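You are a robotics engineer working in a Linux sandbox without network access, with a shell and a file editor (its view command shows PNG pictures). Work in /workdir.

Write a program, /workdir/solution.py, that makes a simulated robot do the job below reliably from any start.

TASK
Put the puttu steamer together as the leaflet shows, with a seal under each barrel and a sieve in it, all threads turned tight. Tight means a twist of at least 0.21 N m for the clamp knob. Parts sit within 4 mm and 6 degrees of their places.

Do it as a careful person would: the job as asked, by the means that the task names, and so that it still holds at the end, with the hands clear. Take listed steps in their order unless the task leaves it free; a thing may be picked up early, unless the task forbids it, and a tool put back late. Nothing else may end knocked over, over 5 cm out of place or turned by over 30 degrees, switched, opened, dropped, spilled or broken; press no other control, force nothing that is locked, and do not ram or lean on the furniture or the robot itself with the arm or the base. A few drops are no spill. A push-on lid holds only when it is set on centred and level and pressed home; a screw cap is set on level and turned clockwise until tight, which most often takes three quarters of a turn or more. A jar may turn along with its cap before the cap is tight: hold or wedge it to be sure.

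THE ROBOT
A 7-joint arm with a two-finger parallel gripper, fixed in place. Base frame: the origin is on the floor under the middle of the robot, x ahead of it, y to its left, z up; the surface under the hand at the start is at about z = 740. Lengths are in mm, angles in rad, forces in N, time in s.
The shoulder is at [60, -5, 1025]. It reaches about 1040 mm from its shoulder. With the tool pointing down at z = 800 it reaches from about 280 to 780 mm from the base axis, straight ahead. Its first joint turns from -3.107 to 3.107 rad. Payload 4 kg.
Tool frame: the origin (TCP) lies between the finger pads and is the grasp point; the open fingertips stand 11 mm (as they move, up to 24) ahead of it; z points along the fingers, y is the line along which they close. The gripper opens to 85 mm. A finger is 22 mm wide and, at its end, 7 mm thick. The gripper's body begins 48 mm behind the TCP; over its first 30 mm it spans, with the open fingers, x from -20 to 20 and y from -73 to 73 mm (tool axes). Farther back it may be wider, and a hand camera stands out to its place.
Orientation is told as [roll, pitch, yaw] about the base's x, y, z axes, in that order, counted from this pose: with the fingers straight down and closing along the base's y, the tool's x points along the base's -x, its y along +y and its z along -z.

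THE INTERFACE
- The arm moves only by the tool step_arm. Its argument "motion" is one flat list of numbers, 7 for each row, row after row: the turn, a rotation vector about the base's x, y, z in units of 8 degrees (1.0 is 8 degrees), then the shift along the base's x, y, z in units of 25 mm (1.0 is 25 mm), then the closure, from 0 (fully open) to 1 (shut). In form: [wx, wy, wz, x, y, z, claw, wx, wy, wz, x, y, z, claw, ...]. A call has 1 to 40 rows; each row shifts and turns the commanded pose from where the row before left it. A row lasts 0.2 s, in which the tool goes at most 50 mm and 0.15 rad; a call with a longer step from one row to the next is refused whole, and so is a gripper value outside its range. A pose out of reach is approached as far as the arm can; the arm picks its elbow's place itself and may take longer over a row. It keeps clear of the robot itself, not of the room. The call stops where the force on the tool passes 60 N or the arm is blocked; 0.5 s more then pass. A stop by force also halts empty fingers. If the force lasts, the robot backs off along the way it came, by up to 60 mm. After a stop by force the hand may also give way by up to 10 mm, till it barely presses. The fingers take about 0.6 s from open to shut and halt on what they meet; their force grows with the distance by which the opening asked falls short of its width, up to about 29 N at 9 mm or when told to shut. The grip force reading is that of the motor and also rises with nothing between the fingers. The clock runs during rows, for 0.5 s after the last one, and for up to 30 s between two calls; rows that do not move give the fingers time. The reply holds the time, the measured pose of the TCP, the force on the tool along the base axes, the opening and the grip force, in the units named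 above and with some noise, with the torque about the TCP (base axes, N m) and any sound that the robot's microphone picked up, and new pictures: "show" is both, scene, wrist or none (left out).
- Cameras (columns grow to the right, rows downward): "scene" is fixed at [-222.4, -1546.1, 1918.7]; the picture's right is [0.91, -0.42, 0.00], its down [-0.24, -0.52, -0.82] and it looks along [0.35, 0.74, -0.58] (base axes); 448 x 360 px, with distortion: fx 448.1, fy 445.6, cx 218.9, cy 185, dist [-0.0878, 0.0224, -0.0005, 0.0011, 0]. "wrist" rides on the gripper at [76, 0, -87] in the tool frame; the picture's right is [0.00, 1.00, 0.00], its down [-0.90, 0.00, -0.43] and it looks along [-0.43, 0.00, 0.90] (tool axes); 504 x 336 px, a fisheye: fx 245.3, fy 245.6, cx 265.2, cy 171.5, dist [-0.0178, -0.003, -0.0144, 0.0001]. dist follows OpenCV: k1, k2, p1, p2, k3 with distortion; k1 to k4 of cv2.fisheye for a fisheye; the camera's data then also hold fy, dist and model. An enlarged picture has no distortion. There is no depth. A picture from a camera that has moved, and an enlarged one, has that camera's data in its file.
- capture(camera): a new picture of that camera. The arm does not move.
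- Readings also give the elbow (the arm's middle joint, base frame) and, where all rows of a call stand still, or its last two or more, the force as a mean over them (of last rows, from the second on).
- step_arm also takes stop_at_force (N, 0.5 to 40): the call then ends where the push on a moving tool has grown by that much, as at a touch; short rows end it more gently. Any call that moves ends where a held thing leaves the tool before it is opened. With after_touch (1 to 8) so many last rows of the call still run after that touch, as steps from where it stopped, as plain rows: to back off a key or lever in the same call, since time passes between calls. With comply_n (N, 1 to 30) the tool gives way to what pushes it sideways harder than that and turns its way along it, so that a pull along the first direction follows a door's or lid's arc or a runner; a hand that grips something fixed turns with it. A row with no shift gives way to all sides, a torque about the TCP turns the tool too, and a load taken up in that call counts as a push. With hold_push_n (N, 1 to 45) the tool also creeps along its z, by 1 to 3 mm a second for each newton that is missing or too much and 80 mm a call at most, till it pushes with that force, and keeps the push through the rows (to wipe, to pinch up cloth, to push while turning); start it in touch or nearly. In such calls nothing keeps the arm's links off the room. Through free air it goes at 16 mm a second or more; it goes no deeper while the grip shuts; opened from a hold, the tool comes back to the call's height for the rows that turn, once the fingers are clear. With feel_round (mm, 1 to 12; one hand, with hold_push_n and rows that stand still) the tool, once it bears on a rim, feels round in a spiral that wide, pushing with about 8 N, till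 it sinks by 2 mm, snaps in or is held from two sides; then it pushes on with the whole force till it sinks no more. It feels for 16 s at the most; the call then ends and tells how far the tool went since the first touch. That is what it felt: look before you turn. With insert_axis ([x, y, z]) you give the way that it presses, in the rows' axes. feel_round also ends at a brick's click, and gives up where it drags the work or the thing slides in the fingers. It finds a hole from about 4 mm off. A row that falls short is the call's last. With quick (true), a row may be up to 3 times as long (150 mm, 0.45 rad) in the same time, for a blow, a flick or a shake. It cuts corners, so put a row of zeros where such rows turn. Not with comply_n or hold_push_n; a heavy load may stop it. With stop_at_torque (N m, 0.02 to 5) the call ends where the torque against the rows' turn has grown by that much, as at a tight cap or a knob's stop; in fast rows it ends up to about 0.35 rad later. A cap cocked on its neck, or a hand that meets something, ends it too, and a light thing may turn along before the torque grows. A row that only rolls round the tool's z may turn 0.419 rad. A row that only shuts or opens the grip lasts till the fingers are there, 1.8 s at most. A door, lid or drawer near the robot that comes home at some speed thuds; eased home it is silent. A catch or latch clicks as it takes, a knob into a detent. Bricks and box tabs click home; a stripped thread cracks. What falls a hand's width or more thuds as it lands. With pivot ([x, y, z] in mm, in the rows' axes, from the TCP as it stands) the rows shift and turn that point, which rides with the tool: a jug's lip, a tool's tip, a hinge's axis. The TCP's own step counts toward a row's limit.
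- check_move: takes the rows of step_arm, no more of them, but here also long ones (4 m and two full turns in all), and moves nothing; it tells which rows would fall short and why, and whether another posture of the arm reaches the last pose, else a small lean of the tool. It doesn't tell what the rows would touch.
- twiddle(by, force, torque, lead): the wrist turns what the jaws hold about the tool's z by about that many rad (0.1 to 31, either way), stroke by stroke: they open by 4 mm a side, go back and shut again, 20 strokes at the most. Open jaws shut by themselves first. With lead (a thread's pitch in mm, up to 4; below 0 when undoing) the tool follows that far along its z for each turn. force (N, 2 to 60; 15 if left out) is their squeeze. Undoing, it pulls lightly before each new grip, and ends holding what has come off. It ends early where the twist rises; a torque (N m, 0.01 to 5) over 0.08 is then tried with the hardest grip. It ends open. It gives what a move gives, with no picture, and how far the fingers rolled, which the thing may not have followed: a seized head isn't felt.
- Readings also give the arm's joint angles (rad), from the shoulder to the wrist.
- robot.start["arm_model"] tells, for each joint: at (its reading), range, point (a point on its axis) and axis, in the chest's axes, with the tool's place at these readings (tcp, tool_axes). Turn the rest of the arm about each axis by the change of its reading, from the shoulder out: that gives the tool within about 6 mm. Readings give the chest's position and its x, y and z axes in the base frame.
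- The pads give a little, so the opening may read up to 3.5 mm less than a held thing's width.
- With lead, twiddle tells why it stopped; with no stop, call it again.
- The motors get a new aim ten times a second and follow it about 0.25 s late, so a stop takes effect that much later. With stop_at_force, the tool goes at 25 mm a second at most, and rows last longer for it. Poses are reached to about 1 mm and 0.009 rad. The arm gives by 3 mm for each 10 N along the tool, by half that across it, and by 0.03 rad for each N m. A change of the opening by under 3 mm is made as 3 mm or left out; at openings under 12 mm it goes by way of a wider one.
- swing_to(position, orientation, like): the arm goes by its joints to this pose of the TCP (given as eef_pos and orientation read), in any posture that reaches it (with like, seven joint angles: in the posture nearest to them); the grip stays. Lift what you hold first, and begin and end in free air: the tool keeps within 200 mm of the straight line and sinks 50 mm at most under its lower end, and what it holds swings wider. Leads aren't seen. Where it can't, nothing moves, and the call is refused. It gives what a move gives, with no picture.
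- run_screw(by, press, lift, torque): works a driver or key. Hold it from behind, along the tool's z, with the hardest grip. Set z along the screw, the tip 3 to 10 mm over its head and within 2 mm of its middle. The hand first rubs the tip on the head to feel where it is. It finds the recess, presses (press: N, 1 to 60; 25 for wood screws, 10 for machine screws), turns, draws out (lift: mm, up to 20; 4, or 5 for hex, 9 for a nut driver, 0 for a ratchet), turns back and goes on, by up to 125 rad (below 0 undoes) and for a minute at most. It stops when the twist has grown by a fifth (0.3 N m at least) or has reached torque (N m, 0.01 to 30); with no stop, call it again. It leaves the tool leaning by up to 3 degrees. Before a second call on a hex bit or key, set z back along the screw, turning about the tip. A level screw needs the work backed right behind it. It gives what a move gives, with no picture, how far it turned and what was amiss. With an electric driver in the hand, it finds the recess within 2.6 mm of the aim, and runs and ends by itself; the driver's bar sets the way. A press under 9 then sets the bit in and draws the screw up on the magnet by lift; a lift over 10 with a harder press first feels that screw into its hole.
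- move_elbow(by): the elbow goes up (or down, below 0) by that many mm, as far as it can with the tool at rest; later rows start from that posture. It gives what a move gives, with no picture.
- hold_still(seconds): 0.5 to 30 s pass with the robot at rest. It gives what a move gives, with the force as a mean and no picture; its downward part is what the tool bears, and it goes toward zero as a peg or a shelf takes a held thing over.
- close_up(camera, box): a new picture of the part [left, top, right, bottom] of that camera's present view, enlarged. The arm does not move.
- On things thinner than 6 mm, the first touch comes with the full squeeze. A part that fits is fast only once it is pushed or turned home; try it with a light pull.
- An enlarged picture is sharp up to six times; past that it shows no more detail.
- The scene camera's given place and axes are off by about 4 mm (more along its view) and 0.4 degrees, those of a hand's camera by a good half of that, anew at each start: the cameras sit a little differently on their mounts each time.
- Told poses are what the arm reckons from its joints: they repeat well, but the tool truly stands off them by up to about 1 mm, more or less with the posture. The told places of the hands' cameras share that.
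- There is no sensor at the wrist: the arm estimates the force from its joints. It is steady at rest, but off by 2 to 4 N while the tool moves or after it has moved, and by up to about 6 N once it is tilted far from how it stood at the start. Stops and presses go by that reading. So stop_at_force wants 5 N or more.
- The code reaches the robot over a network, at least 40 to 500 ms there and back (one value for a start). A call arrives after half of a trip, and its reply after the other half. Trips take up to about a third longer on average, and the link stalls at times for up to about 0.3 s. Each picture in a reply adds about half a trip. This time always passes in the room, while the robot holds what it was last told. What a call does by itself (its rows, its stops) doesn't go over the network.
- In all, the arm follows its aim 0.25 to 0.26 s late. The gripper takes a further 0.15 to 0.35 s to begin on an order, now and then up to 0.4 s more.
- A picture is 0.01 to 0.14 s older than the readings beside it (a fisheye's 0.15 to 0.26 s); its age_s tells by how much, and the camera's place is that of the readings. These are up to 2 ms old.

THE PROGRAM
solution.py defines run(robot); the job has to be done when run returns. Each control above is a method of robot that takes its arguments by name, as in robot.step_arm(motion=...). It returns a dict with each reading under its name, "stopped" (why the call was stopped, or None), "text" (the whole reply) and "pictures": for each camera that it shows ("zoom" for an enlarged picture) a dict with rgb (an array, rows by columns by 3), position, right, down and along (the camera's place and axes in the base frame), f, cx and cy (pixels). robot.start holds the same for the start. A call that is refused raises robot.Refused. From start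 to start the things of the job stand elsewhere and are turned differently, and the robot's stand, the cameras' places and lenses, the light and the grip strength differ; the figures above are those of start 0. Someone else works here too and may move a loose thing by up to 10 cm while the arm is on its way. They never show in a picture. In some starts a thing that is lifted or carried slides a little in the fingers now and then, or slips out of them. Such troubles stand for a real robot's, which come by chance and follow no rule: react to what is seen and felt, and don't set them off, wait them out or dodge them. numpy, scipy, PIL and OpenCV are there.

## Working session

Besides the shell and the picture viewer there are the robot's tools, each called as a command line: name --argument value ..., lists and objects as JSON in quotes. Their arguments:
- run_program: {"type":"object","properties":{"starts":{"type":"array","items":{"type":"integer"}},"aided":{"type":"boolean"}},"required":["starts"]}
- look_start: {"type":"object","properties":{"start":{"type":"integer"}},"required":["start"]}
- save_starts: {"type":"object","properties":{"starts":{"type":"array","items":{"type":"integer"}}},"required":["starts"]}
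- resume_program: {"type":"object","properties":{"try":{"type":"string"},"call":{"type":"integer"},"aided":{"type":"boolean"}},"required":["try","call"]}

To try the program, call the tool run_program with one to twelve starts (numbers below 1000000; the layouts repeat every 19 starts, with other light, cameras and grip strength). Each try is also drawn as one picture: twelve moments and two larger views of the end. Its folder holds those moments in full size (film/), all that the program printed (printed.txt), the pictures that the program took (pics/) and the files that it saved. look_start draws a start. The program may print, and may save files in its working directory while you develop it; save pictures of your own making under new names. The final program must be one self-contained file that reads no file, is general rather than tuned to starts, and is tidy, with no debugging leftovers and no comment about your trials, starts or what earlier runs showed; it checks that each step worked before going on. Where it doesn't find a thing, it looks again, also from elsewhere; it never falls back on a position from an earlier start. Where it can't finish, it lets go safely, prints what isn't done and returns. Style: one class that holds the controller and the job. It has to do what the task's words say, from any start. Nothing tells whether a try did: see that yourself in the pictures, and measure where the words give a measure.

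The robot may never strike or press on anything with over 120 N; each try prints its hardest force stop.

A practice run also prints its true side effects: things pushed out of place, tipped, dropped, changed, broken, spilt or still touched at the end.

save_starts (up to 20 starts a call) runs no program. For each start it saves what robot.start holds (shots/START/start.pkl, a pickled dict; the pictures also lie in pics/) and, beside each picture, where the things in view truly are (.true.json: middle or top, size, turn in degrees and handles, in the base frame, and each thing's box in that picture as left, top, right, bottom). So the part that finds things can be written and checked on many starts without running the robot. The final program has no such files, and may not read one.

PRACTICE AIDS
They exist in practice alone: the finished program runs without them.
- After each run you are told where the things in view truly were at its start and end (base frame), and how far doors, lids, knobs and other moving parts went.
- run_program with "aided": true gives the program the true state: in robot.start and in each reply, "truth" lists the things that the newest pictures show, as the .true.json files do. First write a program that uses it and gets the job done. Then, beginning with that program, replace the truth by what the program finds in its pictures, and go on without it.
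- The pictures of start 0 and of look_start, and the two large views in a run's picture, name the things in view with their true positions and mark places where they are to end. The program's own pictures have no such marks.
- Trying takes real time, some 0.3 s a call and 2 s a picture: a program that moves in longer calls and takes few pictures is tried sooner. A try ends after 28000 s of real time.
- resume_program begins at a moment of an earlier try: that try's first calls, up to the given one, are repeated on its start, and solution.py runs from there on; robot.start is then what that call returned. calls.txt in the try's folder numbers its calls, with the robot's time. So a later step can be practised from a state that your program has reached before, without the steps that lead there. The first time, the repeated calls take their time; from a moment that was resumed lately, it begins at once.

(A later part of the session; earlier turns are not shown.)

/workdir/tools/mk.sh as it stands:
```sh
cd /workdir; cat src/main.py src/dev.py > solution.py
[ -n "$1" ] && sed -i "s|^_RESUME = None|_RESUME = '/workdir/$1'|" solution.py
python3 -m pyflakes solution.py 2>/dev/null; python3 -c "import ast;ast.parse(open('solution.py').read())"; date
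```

```bash
cd /workdir; sed -n 850,1290p src/main.py
```

```text
        pose, share, _ = self.measure('boiler', self.steamer, [8, 8, 0, 0, 0, 0.05], [10, 10, 0, 0, 0, 1])
        if share < 0.3:
            raise RuntimeError('the boiler is not where it was')
        self.steamer[[0, 1, 5]] = pose[[0, 1, 5]]

    def locate_deck(self):
        """Finds the steamer anew by its deck, and says whether that worked."""
        deck = self.steamer + [0, 0, PARTS['deck'].seat, 0, 0, 0]
        self.look_at(deck[:3], 290)
        for spans in ([24, 24, 0, 0, 0, 0.2], [8, 8, 0, 0, 0, 0.05], [0, 0, 0, 0, 0, 1.05]):
            pose, share, _ = self.measure('deck', deck, spans, [30, 30, 0, 0, 0, 1])
            if share > 0.35:
                self.steamer[[0, 1, 5]] = pose[[0, 1, 5]]
                return True
        return False

    # ---------------------------------------------------------------- taking and setting down

    def choose(self, kind):
        things = [thing for thing in self.loose if thing.kind == kind]
        if not things:
            raise RuntimeError(f'no {kind} is to be seen')
        return min(things, key=lambda thing: (not thing.stray, self.radius(thing.pose)))

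    def grasp_position(self, kind, foot, rotation, side=0):
        """Where the TCP is when the pads' ends hold a part that has its foot there."""
        part, slope = PARTS[kind], np.arccos(min(1.0, -rotation[2, 2]))
        pinch = foot + side * part.wall * rotation[:, 1] * [1, 1, 0]
        pinch[2] += part.hold + 8 * np.cos(slope) + 11 * np.sin(slope)
        return pinch - (self.fingertip(part.width) - 8) * rotation[:, 2]

    def plan_grasp(self, thing):
        """The tool's axes, and the side for a ring, that keep the hand most upright and clear of the neighbours."""
        part, foot, obstacles = PARTS[thing.kind], thing.pose[:3], self.obstacles(but=thing)
        swivels = np.arange(0.8, 5.5, 0.13)
        if thing.kind == 'deck':
            swivels = (thing.pose[5] + np.pi - self.azimuth(foot) + np.add.outer(THIRDS, [-0.2, 0, 0.2]).ravel()) % (2 * np.pi)
        best = (np.inf, None, None)
        for lean in (0, 0.1, -0.1, 0.2, -0.2, 0.3, -0.3, 0.4, -0.4, 0.5, 0.6, 0.7, 0.8, 0.9, 1.0):
            awkward = 40 * abs(lean) + (100 if thing.kind in ('knob', 'seal') else 5) * (lean != 0)
            for swivel, side in itertools.product(swivels if awkward < best[0] else [], (-1, 1) if part.wall else (0,)):
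                # A small ring would swing round between leaning pads, so the hand tilts sideways for it.
                tilt = (0, -side * abs(lean)) if thing.kind == 'seal' else (lean, 0)
                rotation = self.orient(self.azimuth(foot) + swivel, *tilt)
                position = self.grasp_position(thing.kind, foot, rotation, side)
                if self.reachable(position, rotation) and self.reachable(position + self.up(CRUISE - foot[2]), rotation):
                    cost = awkward + 2 * abs(swivel - np.pi) + self.crowding(position, rotation, part.opening, obstacles)
                    best = min(best, (cost, rotation, side), key=lambda plan: plan[0])
        if best[1] is None:
            raise RuntimeError(f'the {thing.kind} is out of reach')
        return best[1:]

    def grip(self, thing, position, rotation, width, slack):
        """Lowers the open fingers round a part, shuts them and lifts it off."""
        opening = self.opening
        if self.lower(position[2], 9, step=5):
            raise RuntimeError(f'the fingers met something on their way to the {thing.kind}')
        if abs(self.set_fingers(0) - width) > min(slack, width - 3):
            self.set_fingers(opening)
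            raise RuntimeError(f'the fingers missed the {thing.kind}')
        azimuth, _, _, swivel, lean, _ = self.to_polar(self.position, self.rotation)
        held = self.orient(azimuth + swivel, lean, self.to_polar(position, rotation)[5])
        foot = self.rotation.T @ (thing.pose[:3] - self.position)
        foot[1] = rotation[:, 1] @ (thing.pose[:3] - position)
        self.forget(thing)
        self.load = Record(kind=thing.kind, foot=foot, axes=held.T @ self.axes(thing.pose), width=self.reply['grip_width'])
        self.move(position + self.up(12), step=6)

    def pick(self, thing):
        """Takes a part that stands on the table."""
        kind, part = thing.kind, PARTS[thing.kind]
        rotation, side = self.plan_grasp(thing)
        clearance = self.up(part.height - part.hold + 38)
        self.travel(self.grasp_position(kind, thing.pose[:3], rotation, side) + clearance, rotation, part.opening)
        turns = kind == 'deck'
        pose, share, _ = self.measure(kind, thing.pose, [10, 10, 0, 0, 0, 0.06 * turns], [10, 10, 0, 0, 0, turns])
        if share < 0.4:
            self.forget(thing)
            raise RuntimeError(f'the {kind} is not where it was')
        thing.pose = pose
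        position = self.grasp_position(kind, pose[:3], rotation, side)
        self.move(position + self.up(part.height - part.hold + 12), rotation)
        self.grip(thing, position, rotation, part.width, 4)

    def load_pose(self):
        """Where the held part is taken to be."""
        return self.pose_of(self.position + self.rotation @ self.load.foot, self.rotation @ self.load.axes)

    def measure_load(self):
        """Sees how the part sits in the fingers: it may have slid down, and a ring may have swung or sagged."""
        kind = self.load.kind
        spans, slack = {'gasket': ([14, 14, 6, 0, 0, 0], [8, 8, 5, 0.05, 0.05, 0]),
                        'seal': ([3, 3, 6, 0, 0, 0], [1.5, 1.5, 5, 0.1, 0.1, 0]),
                        'deck': ([0, 0, 6, 0, 0, 0.06], [1, 1, 5, 0, 0, 0.1])}.get(kind, ([2, 2, 6, 0, 0, 0], [0.7, 0.7, 5, 0, 0, 0]))
        pose, share, _ = self.measure(kind, self.load_pose() - [0, 0, 3, 0, 0, 0], spans, slack)
        if share > 0.35:
            self.load.foot = self.rotation.T @ (pose[:3] - self.position)
            self.load.axes = self.rotation.T @ self.axes(pose)

    def upright_tilt(self):
        """The tool's lean and side at which its load is upright."""
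        return self.to_polar(self.position, self.load.axes.T)[4:]

    def plan_placing(self, seat):
        """The tool's axes that keep the hand clear of the steamer's other parts when the load is at its seat."""
        kind, part = self.load.kind, PARTS[self.load.kind]
        swivels = np.arange(0.8, 5.5, 0.13)
        if kind == 'deck':
            offset = self.load_pose()[5] - self.azimuth(self.position) - self.to_polar(self.position, self.rotation)[3]
            swivels = (seat[5] - offset - self.azimuth(seat) + THIRDS) % (2 * np.pi)
        obstacles, plans = self.obstacles(), []
        for swivel in swivels:
            rotation = self.orient(self.azimuth(seat) + swivel, *self.upright_tilt())
            position = np.append(seat[:2], TABLE + part.touch) - rotation @ self.load.foot
            if self.reachable(position, rotation) and self.reachable(self.lifted(position, rotation), rotation):
                cost = 4 * abs(swivel - np.pi) + self.crowding(position, rotation, part.width + 12, obstacles)
                plans.append((cost, rotation))
        if not plans:
            raise RuntimeError(f'the place of the {kind} is out of reach')
        return min(plans, key=lambda plan: plan[0])[1]

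    def sight_seat(self, seat, rotation):
        """Carries the load to where the camera sees past it onto what it goes on, and measures that."""
        part = PARTS[self.load.kind]
        mark, top, size = {'gasket': ('boiler', LIP_TOP, 0), 'deck': (None, STUD_TOP, 0), 'knob': ('stud', STUD_TOP, 8),
                           'weight': ('deck', NOZZLE_TOP, 8), 'seal': ('nozzle', NOZZLE_TOP, 11),
                           'barrel': ('nozzle', NOZZLE_TOP, 11)}.get(self.load.kind, ('barrel', BARREL_TOP, 26))
        position = self.lifted(np.append(seat[:2], TABLE + top + 25) - rotation @ self.load.foot, rotation)
        if size:
            forward = np.cross(rotation[:, 1], [0, 0, -1.0])
            camera = rotation @ (CAMERA_PLACE - self.load.foot)
            drop = (position + rotation @ self.load.foot)[2] - TABLE - top
            past = camera @ forward + (part.radius + 2 - camera @ forward) * (1 + drop / camera[2]) + size
            position = self.lifted(position - max(past, 0) * forward, rotation)
        self.travel(position, rotation)
        if mark is None:
            return seat
        expected = seat.copy()
        expected[2] = TABLE + (PARTS[mark].seat if mark in ORDER else 0)
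        turns = mark in ('boiler', 'deck')
        span = 3.5 if mark == 'stud' else 6
        pose, share, _ = self.measure(mark, expected, [span, span, 0, 0, 0, 0.03 * turns], [3, 3, 0, 0, 0, 0.1 * turns])
        if share < 0.2:
            raise RuntimeError(f'the {mark} is not where it was')
        return np.array([*pose[:2], seat[2], 0, 0, pose[5]])

    def foot_height(self):
        return self.load_pose()[2] - TABLE

    def feel_round(self):
        """Lets a load that stands on a rim find its way in."""
        here = self.here()
        self.follow([here] * 5, hold_push_n=7, feel_round=3, insert_axis=[0, 0, -1])

    def insert(self, seat):
        """Lowers the load into its place by feel; returns that place as measured."""
        kind, part = self.load.kind, PARTS[self.load.kind]
        rotation = self.plan_placing(seat)
        for _ in range(3):
            seat = self.sight_seat(seat, rotation)
            self.measure_load()
            held = self.pose_of(seat[:3], rotation @ self.load.axes)
            twist = self.within_third(seat[5] - held[5]) if kind == 'deck' else 0
            rotation = self.turn([0, 0, twist]) @ self.turn([*-held[3:5], 0]) @ rotation
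            level = np.append(seat[:2], TABLE) - rotation @ self.load.foot
            self.move(np.append(level[:2], self.aim[0][2]), rotation)
            self.move(level + self.up(part.entry + 7), rotation, step=20)
            self.offered = True
            if kind == 'sieve':
                if not self.lower(level[2] + part.entry - 8, 6):
                    self.lower(level[2] + part.touch, 6, step=5)
                    return seat
            else:
                self.lower(level[2] + part.touch - 4, 7)
                if kind in ('knob', 'weight', 'barrel', 'lid') and self.foot_height() > part.touch + 3:
                    self.feel_round()
                if self.foot_height() < part.touch + 3:
                    return seat
        raise RuntimeError(f'the {kind} does not go into its place')

    def sunk(self, points, position, rotation, gap):
        """The position, above or under this one, at which the lowest of these points is so high over the table."""
        return np.append(position[:2], TABLE + gap - (points @ rotation[2]).min())

    def clear_of_table(self, position, rotation, opening):
        points = self.hand_points(opening)
        return np.all(points @ rotation[2] + position[2] > TABLE + np.where(points[:, 2] < -30, 12, 1))

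    def set_down(self):
        """Puts the load on a free spot of the table, as near to upright as the hand can lean."""
        load, obstacles = self.load, self.obstacles()
        opening = min(load.width + 14, OPEN)
        body, bulk = self.skin(load.kind) @ load.axes.T + load.foot, self.bulk(load.width, load)
        ideal, side = np.clip(self.upright_tilt(), -0.5, [1.6, 0.5])
        spots, plans = self.grid()[::16, ::16][self.inside[::16, ::16] > 100], []
        for lean in sorted(np.append(np.arange(-0.5, 1.65, 0.1), ideal), key=lambda lean: abs(lean - ideal)):
            for spot, swivel in itertools.product(spots, np.pi + np.array([0, -0.7, 0.7, -1.5, 1.5])):
                rotation = self.orient(self.azimuth(spot) + swivel, lean, side)
                position = self.sunk(bulk, spot - rotation @ body.mean(0), rotation, 0)
                if not self.clear_of_table(position + self.up(1.5), rotation, opening):
                    break
                if self.reachable(position, rotation) and self.reachable(position + self.up(120), rotation):
                    room = self.gaps(bulk @ rotation.T + position, obstacles).min()
                    if room > 22:
                        detour = np.linalg.norm(spot[:2] - self.position[:2]) + 2 * max(self.radius(spot) - 600, 0)
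                        plans.append((detour / 5 + 10 * abs(swivel - np.pi) - min(room, 70), spot, position, rotation))
            if plans:
                break
        else:
            raise RuntimeError(f'no spot is free for the {load.kind}')
        _, spot, position, rotation = min(plans, key=lambda plan: plan[0])
        self.travel(position + self.up(30), rotation)
        self.lower(position[2] - 2, 6)
        self.release(opening)
        self.move(self.aim[0] - 25 * rotation[:, 2], step=12)
        self.loose.append(Record(kind=load.kind, pose=np.append(spot, [0, 0, 0]), stray=True))
        self.offered = False

    def plan_rescue(self, thing):
        """A grasp of a stray part from which the hand can turn it upright, or at least take it to the table."""
        part, axes, obstacles = PARTS[thing.kind], self.axes(thing.pose), self.obstacles(but=thing)
        tilt, toward = np.hypot(*thing.pose[3:5]), np.arctan2(axes[1, 2], axes[0, 2])
        girths = part.girths if tilt > 0.7 or part.wall else [(part.hold + 8, part.width)]
        yaws = toward + (np.arange(2) * np.pi if 0.2 < tilt < 2.9 and not part.wall else np.arange(24) * np.pi / 12)
        plans = []
        for (rank, (height, width)), yaw, lean, side in itertools.product(
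                enumerate(girths), yaws, np.arange(-0.5, 1.15, 0.1), (-1, 1) if part.wall else (0,)):
            rotation = self.orient(yaw, lean)
            outward = rotation[:, 1] - axes[:, 2] * (rotation[:, 1] @ axes[:, 2])
            pinch = thing.pose[:3] + height * axes[:, 2] + side * part.wall * outward / np.linalg.norm(outward)
            position = pinch - (self.fingertip(width) - 7) * rotation[:, 2]
            position[2] = max(position[2], self.sunk(self.hand_points(width), position, rotation, 1.5)[2])
            swivel = self.to_polar(position, rotation)[3]
            if abs(swivel - np.pi) < 2.7 and self.clear_of_table(position, rotation, width) \
                    and self.reachable(position, rotation) and self.reachable(position + self.up(120), rotation):
                upright = self.to_polar(position, axes.T @ rotation)[4:]
                cost = 60 * abs(lean) - pinch[2] if part.wall else 20 * abs(lean) + 60 * np.linalg.norm(upright - [0.3, 0])
                cost += 15 * rank + 3 * abs(swivel - np.pi) + self.crowding(position, rotation, width + 16, obstacles)
                plans.append((cost, position, rotation, width))
        if not plans:
            raise RuntimeError(f'the stray {thing.kind} is out of reach')
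        return min(plans, key=lambda plan: plan[0])[1:]

    def rescue(self, thing):
        """Takes a part that has tipped over or fallen on the steamer, and stands it on the table."""
        position, rotation, width = self.plan_rescue(thing)
        self.travel(self.lifted(position, rotation, TABLE), rotation, min(width + 16, OPEN))
        self.grip(thing, position, rotation, width, 9)
        self.set_down()

    def press_seal(self, seat):
        """Pushes a seal down its nozzle with a fingertip on either side; says whether they meet it at its seat."""
        position = seat[:3] + self.up(PARTS['seal'].height + self.fingertip(48))
        self.travel(position + self.up(36), self.orient(self.azimuth(seat) + self.here()[3]), 48)
        self.lower(position[2] - 4, 14, step=3)
        print('SEAL', self.position[2] - position[2], file=_log)
        return abs(self.position[2] - position[2]) < 2.5

    def sits(self, kind, seat):
        """Whether the camera sees a part at its seat; a knob has to be down its thread."""
        depth, play = {'gasket': (2, 2.5), 'knob': (8, 3)}.get(kind, (0, 5))
        pose, share, _ = self.measure(kind, seat, [4, 4, depth, 0, 0, 0], [3, 3, depth, 0, 0, 0])
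        return share > 0.3 and np.linalg.norm(pose[:2] - seat[:2]) < play and abs(pose[2] - seat[2]) < 4

    def confirm(self, kind, seat):
        """Checks by touch or by sight, from two sides if need be, that a part is at its seat."""
        if kind == 'seal':
            return self.press_seal(seat)
        if kind == 'deck':
            return self.locate_deck()
        for lean in (0.35, 0) if kind == 'gasket' else (0, 0.35):
            self.look_at(seat[:3] + self.up(PARTS[kind].height), 150 + 1.5 * PARTS[kind].radius, lean)
            if self.sits(kind, seat):
                return True
        return False

    # ---------------------------------------------------------------- the knobs

    def screw(self, angle, step, **guard):
        """Turns the hand clockwise, following the thread; returns how far it turned."""
        start = self.here()
        self.follow(self.subdivide([start, start - [0, 0, PITCH * angle / (2 * np.pi), angle, 0, 0]], 30, step), **guard)
        return start[3] - self.here()[3]

    def wind_back(self, knob):
        """Lets the knob go, turns back as far as the wrist can and stands upright round the knob."""
        self.release(PARTS['knob'].width + 12)
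        self.move(self.grasp_position('knob', knob[:3], DOWN), self.orient(self.azimuth(knob) + self.here()[3]))
        start = self.here()
        goal = np.array([*start[:3], SWIVELS[1], *start[4:]])
        self.follow(self.subdivide([start, goal], 30, 0.4) + [goal])

    def grip_knob(self):
        if abs(self.set_fingers(0) - PARTS['knob'].width) > 4:
            raise RuntimeError('the knob is not on its stud')

    def run_down(self, knob):
        """Turns a knob that has just been set on its stud down to about a millimetre over the deck."""
        knob[2], goal = TABLE + THREAD_START, TABLE + PARTS['knob'].seat + 1.2
        while knob[2] > goal + 0.1:
            self.wind_back(knob)
            self.grip_knob()
            stroke = min((knob[2] - goal) / PITCH * 2 * np.pi, SWIVELS[1] - SWIVELS[0])
            knob[2] -= PITCH * self.screw(stroke, 0.24) / (2 * np.pi)
        self.release(PARTS['knob'].opening)

    def nudge_round(self):
        """Turns the hand a small step clockwise; returns the torque against it."""
        self.screw(0.1, 0.1)
        return self.reply['torque'][2]

    def turn_tight(self, index):
        """Turns a knob step by step till it has resisted for a while; returns the highest twist that it took."""
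        if not self.locate_deck():
            raise RuntimeError('the steamer is not where it was')
        knob = self.seat('knob', index) + [0, 0, 1, 0, 0, 0]
        rotation = self.orient(self.azimuth(knob) + SWIVELS[1])
        self.travel(self.grasp_position('knob', knob[:3], rotation) + self.up(50), rotation, PARTS['knob'].width + 12)
        knob, share, _ = self.measure('knob', knob, [5, 5, 0, 0, 0, 0], [5, 5, 0, 0, 0, 0])
        if share < 0.3:
            raise RuntimeError('a knob is not on its stud')
        position = self.grasp_position('knob', knob[:3], rotation)
        self.move(position + self.up(26), rotation)
        if self.lower(position[2], 9, step=5):
            raise RuntimeError('the fingers met something on their way to a knob')
        drag = np.mean([self.nudge_round() for _ in range(8)])
        self.grip_knob()
        excess, twists = 0.0, []
        while excess < 0.6 and len(twists) < 500:
            if self.here()[3] < SWIVELS[0]:
                self.wind_back(knob)
                self.grip_knob()
            twists.append(self.nudge_round() - drag)
            excess = max(0.0, excess + twists[-1] - 0.14)
        self.set_fingers(PARTS['knob'].width + 12)
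        print('TWISTS', len(twists), round(drag, 2), np.array(twists[-12:]), file=_log)
        return max(twists[-8:])

    def tighten(self):
        """Tightens the knobs in turn, and once more, since each one shifts the load on the others."""
        for _ in range(2):
            twists = [self.attempt(self.turn_tight, index) for index in range(3)]
        if min(twists) < TWIST_ASKED:
            raise RuntimeError('a knob does not get tight')
        self.tight = True
        self.locate_deck()

    # ---------------------------------------------------------------- the job

    def seat(self, kind, index):
        """Where a part belongs."""
        seat = self.steamer + [0, 0, PARTS[kind].seat, 0, 0, 0]
        if kind == 'knob':
            seat[:3] += STUD_CIRCLE * self.heading(seat[5] + THIRDS[index])
        elif PARTS[kind].count == 3:
            seat[:3] += NOZZLE_CIRCLE * self.heading(seat[5] + np.pi / 3 + THIRDS[index])
        return seat

    def put_on(self, kind):
        """Takes the next part of a kind and leaves it at its seat; returns that seat as measured."""
        thing = self.choose(kind)
        self.offered = False
        if thing.stray:
            self.rescue(thing)
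            raise RuntimeError(f'the {kind} had to be set upright')
        if kind in ('gasket', 'deck'):
            self.measure_boiler()
        self.pick(thing)
        seat = self.insert(self.seat(kind, self.fitted[kind]))
        if kind == 'knob':
            self.run_down(seat)
        else:
            if kind in ('barrel', 'lid'):
                self.lower(self.aim[0][2] - 8, 10, step=1)
            self.release(PARTS[kind].width + 8)
        return seat

    def install(self, kind):
        """Fits and checks one part. If the last try left it at its seat and it is nowhere else, it stays there."""
        seat = self.seat(kind, self.fitted[kind])
        self.forget(*[thing for thing in self.loose if thing.kind == kind and np.hypot(*thing.pose[3:5]) < 0.15
                      and np.all(abs(thing.pose[:3] - seat[:3]) < [5, 5, 10 if kind == 'knob' else 5])])
        if self.offered and kind in self.missing():
            if not self.confirm(kind, seat):
                print(f'the {kind} went to its place and is nowhere else, but its seat could not be confirmed')
        elif not self.confirm(kind, self.put_on(kind)):
            raise RuntimeError(f'the {kind} does not sit right')
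        self.fitted[kind] += 1
        self.offered = False

    def free_hand(self):
        """Sets down what the hand holds, loosens the fingers and draws them clear."""
        if self.load and self.holding():
            self.set_down()
        self.release(min(self.reply['grip_width'] + 8, OPEN))
        self.withdraw()

    def attempt(self, action, *arguments):
        """Does a step; after a trouble it frees the hand, finds everything anew and tries again."""
        for again in range(ROUNDS):
            try:
                if again:
                    self.free_hand()
                    if action != self.take_stock:
                        self.take_stock()
                    if self.fitted['deck']:
                        self.locate_deck()
                return action(*arguments)
            except RuntimeError as trouble:
                print(trouble)
        raise RuntimeError(f'no way on after {ROUNDS} tries')

    def assemble(self):
        self.attempt(self.take_stock)
        self.attempt(self.calibrate)
        self.detect(self.pictures)
        for kind in ORDER:
            while self.fitted[kind] < PARTS[kind].count:
                self.attempt(self.install, kind)
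            if kind == 'knob' and not self.tight:
                self.tighten()

    def run(self):
        for step in (self.assemble, self.free_hand, lambda: self.overview(self.facing, 330)):
            try:
                step()
            except RuntimeError as trouble:
                print(trouble)
        undone = [f'{part.count - self.fitted[kind]} x {kind}' for kind, part in PARTS.items()
                  if self.fitted.get(kind, part.count) < part.count] + ([] if self.tight else ['tightening the knobs'])
        print(f'not done: {", ".join(undone)}' if undone else 'the steamer is put together')


def run(robot):
    SteamerJob(robot).run()
```

```bash
cd /workdir; cat src/dev.py; cat src/exp2.py; cat tools/show.sh tools/rep.py; ls runs/029_start13 runs/029_start9 runs/029_start6 | head -150 | tr '\n' ' '
```

```text
# ======================= development harness =======================
import pickle as _pk, sys as _sys, os as _os, traceback as _tb, time as _time
np.set_printoptions(precision=2, suppress=True, linewidth=220)
_log = open('log.txt', 'w', buffering=1)
_os.makedirs('fits', exist_ok=True)
_N = {'nozzle seal':'seal','boiler gasket':'gasket','barrel sieve':'sieve','clamp knob':'knob','puttu barrel':'barrel','nozzle deck':'deck','vent weight':'weight','barrel lid':'lid'}
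class _Spy:
    def __init__(s, r): s._r = r; s.start = r.start; s.Refused = r.Refused; s.n = 0; s.truth = None; s.clock = 0
    def __getattr__(s, name):
        f = getattr(s._r, name)
        def g(**kw):
            s.n += 1
            r = f(**kw)
            if r.get('truth') is not None:
                s.truth = r['truth']; seen = s.__dict__.setdefault('seen', [])
                for t in s.truth:
                    c = np.array(t['centre'])
                    if not any(n == t['name'] and np.linalg.norm(c - o) < 8 for n, o in seen):
                        seen.append((t['name'], c))
                        if s.n > 20 and c[2] < 815 and not (s.job.load and _N.get(t['name']) == s.job.load.kind and np.linalg.norm(c - s.job.position) < 140): print('NEWPLACE', f'#{s.n}', t['name'], c, t['tilt'], file=_log)
            s.clock = r.get('clock', s.clock)
            if name == 'step_arm':
                ex = [l[:110] for l in r['text'].split('\n') if not l.startswith(('clock','eef','orien','ft_','torque','grip_','joint','elbow','chest')) and l.strip()]
                g_ = {k: v for k, v in kw.items() if k != 'motion'}
                print(f"  #{s.n} t{s.clock} rows{len(kw['motion'])//7} {g_ or ''} p{r['eef_pos']} F{r['ft_force']} T{r['torque'][2]} w{r['grip_width']} j7 {r['joint angles'][6]} e{np.round(r['elbow']).astype(int).tolist()} {ex or ''}", file=_log)
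                j = s.__dict__.get('job')
                if j and j.load and s.truth and j.load.kind != 'deck':
                    j.read(r); lp = j.load_pose(); mid = lp[:3] + j.axes(lp)[:, 2] * PARTS[j.load.kind].height / 2
                    c = [t for t in s.truth if _N.get(t['name']) == j.load.kind]
                    if c:
                        t = min(c, key=lambda t: np.linalg.norm(t['centre'] - mid)); d = j.rotation.T @ (t['centre'] - mid)
                        if 2.5 < np.linalg.norm(d) < 45 or (np.linalg.norm(d) < 45 and t['tilt'] > 2): print('HELD', f'#{s.n}', j.load.kind, d, 'tilt', t['tilt'], file=_log)
            if name == 'move_elbow': print(f"ELBOW #{s.n} t{s.clock} {r['elbow']} {r['eef_pos']} {r['joint angles']} {r['stopped']}", file=_log)
            return r
        return g
_print = print
def print(*a, **k):
    _print(*a, **k)
    if 'file' not in k: _print('PRINT', *a, file=_log)
def _wrap(cls):
    cnt = [0]
    om = cls.measure
    def measure(s, kind, pose, spans, slack):
        t0 = _time.process_time()
        out = om(s, kind, pose, spans, slack); res, share, pic = out
        who = _sys._getframe(1).f_code.co_name; cnt[0] += 1
        tr = ''
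        if s.robot.truth and kind in ORDER:
            c = [np.array(t['centre']) for t in s.robot.truth if _N.get(t['name']) == kind]
            if c:
                c = min(c, key=lambda c: np.hypot(*(c[:2] - res[:2]))) - [0, 0, PARTS[kind].height / 2]
                if kind == 'deck': c = c - 13.6 * s.heading(res[5] + THIRDS)[np.argmin(np.linalg.norm(c - 13.6 * s.heading(res[5] + THIRDS) - res[:3], axis=1))]
                if np.hypot(*(c[:2] - res[:2])) < 30: tr = f'err {res[:3] - c}'
        name = f'{cnt[0]:03d}_{who}_{kind}'
        print(f"FIT {name} #{s.robot.n} share {share:.2f} at {res[:3]} d {res[:3] - pose[:3]} {(res[3:] - pose[3:]) * 57.3} {tr}", file=_log)
        o = s.outline(kind); im = pic['rgb'][:, :, ::-1].copy(); org = s.camera(pic)[0]; ax = s.axes(res)
        o = o[o[:, 6] * np.sum((o[:, 3:6] @ ax.T) * (org - res[:3] - o[:, :3] @ ax.T), 1) >= 0]
        for q in s.project(pic, o[:, :3] @ ax.T + res[:3]):
            if np.all(abs(q) < 2000): cv2.circle(im, tuple(np.round(q).astype(int).tolist()), 1, (0, 255, 255), -1)
        cv2.putText(im, f'{name} {share:.2f}', (4, 22), 0, .7, (0, 255, 0), 2)
        cv2.imwrite(f'fits/{name}.jpg', im)
        _pk.dump(dict(pic=pic, kind=kind, pose=np.array(pose), spans=spans, slack=slack, mount=s.mount.copy(), res=res, share=share, who=who, truth=s.robot.truth, hand=(s.position, s.rotation), width=s.reply['grip_width']), open(f'fits/{name}.pkl', 'wb'))
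        return out
    cls.measure = measure
    def after(name, say):
        o = getattr(cls, name)
        def f(s, *a, **k):
            r = o(s, *a, **k); print(name.upper(), f'#{s.robot.n} t{s.robot.clock}', say(s, r, a), file=_log); return r
        setattr(cls, name, f)
    after('detect', lambda s, r, a: (_pk.dump(a[0], open(f'survey{s.robot.n}.pkl', 'wb')), r, s.steamer, s.missing(), [(t.kind[:3], *t.pose[:2].round().astype(int).tolist()) for t in s.loose])[1:])
    after('calibrate', lambda s, r, a: s.mount)
    after('plan_grasp', lambda s, r, a: (a[0].kind, round(s.radius(a[0].pose)), s.to_polar(a[0].pose[:3], r[0])[3:5], r[1]))
    after('plan_placing', lambda s, r, a: s.to_polar(a[0][:3], r)[3:5])
    after('insert', lambda s, r, a: (s.load.kind, round(s.foot_height(), 1), s.load_pose()[:2] - r[:2]))
    def ms(s, r, a):
        ax = s.axes(r[0]); mid = r[0][:3] + ax[:, 2] * PARTS[a[1]].height / 2
        tr = [(t['centre'], t['tilt']) for t in s.robot.truth or [] if _N.get(t['name']) == a[1] and np.linalg.norm(t['centre'] - mid) < 150]
        _pk.dump(dict(views=[(0, 0, v[0], s.robot.truth or [], 0, 0) for v in a[0]], state={k: v for k, v in s.__dict__.items() if k != 'robot' and not callable(v)}, target=a[2], reach=a[3], keep=1), open(f'stray_{s.robot.n}_{a[1]}.pkl', 'wb'))
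        return a[1], len(a[0]), f'score {r[1]:.2f}', mid, round(np.degrees(np.hypot(*r[0][3:5]))), tr
    after('match_stray', ms)
    after('suspects', lambda s, r, a: r)
    after('plan_rescue', lambda s, r, a: (a[0].kind, s.to_polar(r[0], r[1]), r[2]))
    after('set_down', lambda s, r, a: s.here())
    def dump(s, r, a):
        d = {k: v for k, v in s.__dict__.items() if k != 'robot' and not callable(v)}; _pk.dump(d, open(f'state{s.robot.n}.pkl', 'wb')); return a
    after('install', dump); after('tighten', dump)
_wrap(SteamerJob)
_RESUME = None
def _state(robot):
    import glob
    best = None
    for f in glob.glob(_RESUME):
        d = _pk.load(open(f, 'rb'))
        e = np.abs(np.array(d['reply']['joint angles']) - robot.start['joint angles']).sum() + np.abs(d['position'] - robot.start['eef_pos']).sum()
        if best is None or e < best[0]: best = (e, f, d)
    print('resume', best[:2], file=_log)
    return best[2]
def run(robot):
    spy = _Spy(robot)
    if _RESUME:
        j = SteamerJob.__new__(SteamerJob); j.__dict__.update(_state(robot)); j.robot = spy
        j.__dict__.setdefault('offered', False); j.tight = getattr(j, 'tight', False)
        for t in j.loose: t.__dict__.setdefault('stray', False)
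        t0 = j.take_stock; first = [1]
        j.take_stock = lambda: None if first and first.pop() else t0()
        j.calibrate = lambda: None; d0 = j.detect; j.pictures = None
        j.detect = lambda p: None if p is None else d0(p)
    else:
        j = SteamerJob(spy)
    spy.job = j
    try:
        j.run()
    except Exception:
        print(_tb.format_exc(), file=_log); print(_tb.format_exc()[-300:])
    t = robot.capture(camera='wrist').get('truth') or []
    print('END', [(x['name'].split()[-1], x['centre'], x['tilt']) for x in t], file=_log)


# ======================= experiment: tipped parts =======================
def _views(j, spy, target, tag):
    out = []
    for sw, lean in ((np.pi, 0), (np.pi - 2.1, 0), (np.pi + 2.1, 0), (np.pi, 0.44), (np.pi - 1, -0.3)):
        v = j.view_pose(np.array(target, float), 220, sw, lean)
        if v is None: continue
        j.opening = OPEN
        try:
            j.travel(*v)
        except RuntimeError as e:
            print('view', e); continue
        p = j.snap(); out.append((sw, lean, p, spy.truth, j.position, j.rotation))
    _pk.dump(dict(views=out, state={k: v for k, v in j.__dict__.items() if k != 'robot'}, target=target), open(f'stray_{tag}.pkl', 'wb'))

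def run(robot):
    global CARRY
    CARRY = TABLE + 75
    spy = _Spy(robot); j = SteamerJob(spy); spy.job = j
    rng = np.random.default_rng(int(abs(robot.start['eef_pos'][0]) * 10))
    try:
        pictures = j.survey(); j.calibrate(); j.detect(pictures)
        before = list(j.loose)
        used = []
        for kind, lean in (('knob', 1.3), ('knob', 1.0), ('weight', 1.2), ('lid', 1.4), ('lid', 1.0), ('sieve', 0.5), ('sieve', 0.15), ('barrel', 0.6), ('seal', 1.2)):
            try:
                thing = min([t for t in j.loose if t.kind == kind and any(t is b for b in before)], key=lambda t: abs(j.radius(t.pose) - 500))
                j.pick(thing)
                obs = j.obstacles(); best = None
                for spot in j.spots:
                    for sw in (np.pi, np.pi - .8, np.pi + .8):
                        R = j.orient(j.azimuth(spot) + sw, lean)
                        pos = j.sunk(j.bulk(j.load.width, j.load), spot, R, rng.uniform(40, 70))
                        if j.reachable(pos, R) and j.reachable(pos + j.up(100), R):
                            room = j.gaps(np.array([spot]), obs).min() + rng.uniform(0, 10)
                            if best is None or room > best[0]: best = (room, j.lifted(pos, R), R, spot)
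                j.travel(best[1], best[2]); j.release(OPEN); j.robot.hold_still(seconds=2); j.move(j.aim[0] + j.up(100))
                j.loose.append(Record(kind='lid', pose=np.append(best[3] + [0, 0, 30], [0, 0, 0]), score=0)); used.append((kind, best[3]))
            except RuntimeError as e:
                print('EXP', kind, e)
                if j.load: j.release(OPEN)
        j.loose = before
        j.opening = OPEN
        tr = {}
        osnap = j.snap
        def snap():
            p = osnap()
            for t in spy.truth: tr[t['name'], tuple(np.round(np.array(t['centre']) / 6))] = t
            return p
        j.snap = snap
        state = {k: v for k, v in j.__dict__.items() if k not in ('robot', 'snap')}
        pictures = j.survey(); del j.snap
        _pk.dump(dict(pictures=pictures, state=state, truth=list(tr.values())), open('after.pkl', 'wb'))
        j.loose = [Record(kind='barrel', pose=np.array([*t['centre'][:2], TABLE, 0, 0, 0])) for t in tr.values() if t['name'] in _N and t['size'][2] > 80 and t['tilt'] < 10]
        n = 0
        for t in tr.values():
            if t['name'] in _N and (t['tilt'] > 3 or t['foot_top_z'][0] > 743):
                print('STRAY', t, file=_log)
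                _views(j, spy, [*(np.array(t['centre'][:2]) + rng.uniform(-12, 12, 2)), TABLE + 15], f"{n}_{_N[t['name']]}"); n += 1
    except Exception:
        print(_tb.format_exc(), file=_log); print(_tb.format_exc()[-300:])
show () 
{ 
    awk -v a=$2 -v b=$3 '{ if (match($0,/#[0-9]+/)) n=substr($0,RSTART+1,RLENGTH-1)+0; if(n>=a && n<=b) print }' runs/${R:-029}_start$1/log.txt | cut -c1-260
}
"""usage: from rep import *; rep(old,new); meth(name,text); save()"""
import re
P='/workdir/src/main.py'; S=[open(P).read()]
def rep(a,b,n=1):
    assert S[0].count(a)==n,(S[0].count(a),a); S[0]=S[0].replace(a,b)
def span(name):
    m=re.search(r'^(    @staticmethod\n)?    def %s\(.*?(?=^    (def |@|# -----)|^def |\Z)'%name,S[0],re.S|re.M); assert m,name
    return m.span()
def meth(name,text):
    a,b=span(name); t=text.strip('\n'); S[0]=S[0][:a]+(t+'\n\n' if t else '')+S[0][b:]
def add(after,text):
    a,b=span(after); S[0]=S[0][:b]+text.strip('\n')+'\n\n'+S[0][b:]
def save(): open(P,'w').write(re.sub(r'\n+def run\(robot\)','\n\n\ndef run(robot)',S[0]))
runs/029_start13: calls.txt film film.png fits log.txt pics printed.txt solution.py state143.pkl state193.pkl state243.pkl state543.pkl state558.pkl state575.pkl state592.pkl state609.pkl state625.pkl state641.pkl state657.pkl state710.pkl state726.pkl state75.pkl state93.pkl survey16.pkl survey30.pkl survey50.pkl survey679.pkl survey691.pkl survey741.pkl survey753.pkl survey771.pkl survey783.pkl survey801.pkl survey813.pkl  runs/029_start6: calls.txt film film.png fits log.txt pics printed.txt solution.py state144.pkl state194.pkl state244.pkl state508.pkl state75.pkl state93.pkl survey16.pkl survey30.pkl survey50.pkl survey525.pkl survey550.pkl survey570.pkl  runs/029_start9: calls.txt film film.png fits log.txt pics printed.txt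 solution.py state125.pkl state175.pkl state225.pkl state491.pkl state506.pkl state523.pkl state57.pkl state584.pkl state601.pkl state617.pkl state633.pkl state649.pkl state665.pkl state681.pkl state75.pkl survey16.pkl survey32.pkl survey539.pkl survey564.pkl survey703.pkl survey715.pkl survey733.pkl survey745.pkl survey763.pkl survey775.pkl 
```

```bash
cd /workdir; bash tools/mk.sh 'runs/029_start*/state*.pkl'
```

```text
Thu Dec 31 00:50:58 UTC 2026
```

resume_program --try "runs/029_start13" --call 657 --aided true

```text
start 13: the program ran to its end; ended at 1457 s after 150 calls; force stops 0; side effects: none; picture: runs/031_start13/film.png
truly, at the start (base frame, mm): boiler gasket middle [488.0, -376.0, 744.0], turned -89.0 degrees; nozzle deck middle [423.0, 154.0, 755.0], turned -86.0 degrees; vent weight middle [269.0, -143.0, 756.0], turned -37.0 degrees; nozzle seal middle [244.0, 6.0, 744.0], turned 72.0 degrees; puttu barrel middle [377.0, 325.0, 808.0], turned -91.0 degrees; barrel sieve middle [513.0, -538.0, 792.0], turned 89.0 degrees; barrel lid middle [380.0, -537.0, 756.0], turned 146.0 degrees; nozzle seal middle [249.0, 227.0, 744.0], turned -93.0 degrees; puttu barrel middle [529.0, 408.0, 808.0], turned -23.0 degrees; barrel sieve middle [305.0, -414.0, 792.0], turned 9.0 degrees; barrel lid middle [440.0, -677.0, 756.0], turned 54.0 degrees; nozzle seal middle [289.0, 383.0, 744.0], turned 136.0 degrees; puttu barrel middle [414.0, 404.0, 808.0], turned -13.0 degrees; barrel sieve middle [657.0, -421.0, 792.0], turned 26.0 degrees; barrel lid middle [308.0, -689.0, 756.0], turned -48.0 degrees; clamp knob middle [270.0, -480.0, 751.0], turned 32.0 degrees
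truly, at the end (base frame, mm): nozzle deck middle [460.0, -107.0, 839.0], turned 148.0 degrees; vent weight middle [453.0, -119.0, 852.0], turned -42.0 degrees; nozzle seal middle [424.0, -165.0, 832.0], turned 150.0 degrees; puttu barrel middle [424.0, -165.0, 904.0], turned -161.0 degrees; barrel lid middle [425.0, -164.0, 975.0], turned -179.0 degrees; nozzle seal middle [507.0, -121.0, 832.0], turned -157.0 degrees; puttu barrel middle [427.0, -72.0, 904.0], turned -75.0 degrees; barrel lid middle [427.0, -71.0, 975.0], turned 104.0 degrees; nozzle seal middle [428.0, -72.0, 832.0], turned 66.0 degrees; puttu barrel middle [507.0, -120.0, 904.0], turned -77.0 degrees; barrel lid middle [507.0, -119.0, 975.0], turned 7.0 degrees; clamp knob middle [512.0, -21.0, 840.0], turned 90.0 degrees; clamp knob middle [339.0, -116.0, 840.0], turned 23.0 degrees; clamp knob middle [508.0, -219.0, 840.0], turned -91.0 degrees; puttu boiler middle [441.0, -118.0, 792.0], turned -91.0 degrees
the sieve left the fingers
the steamer is put together
```

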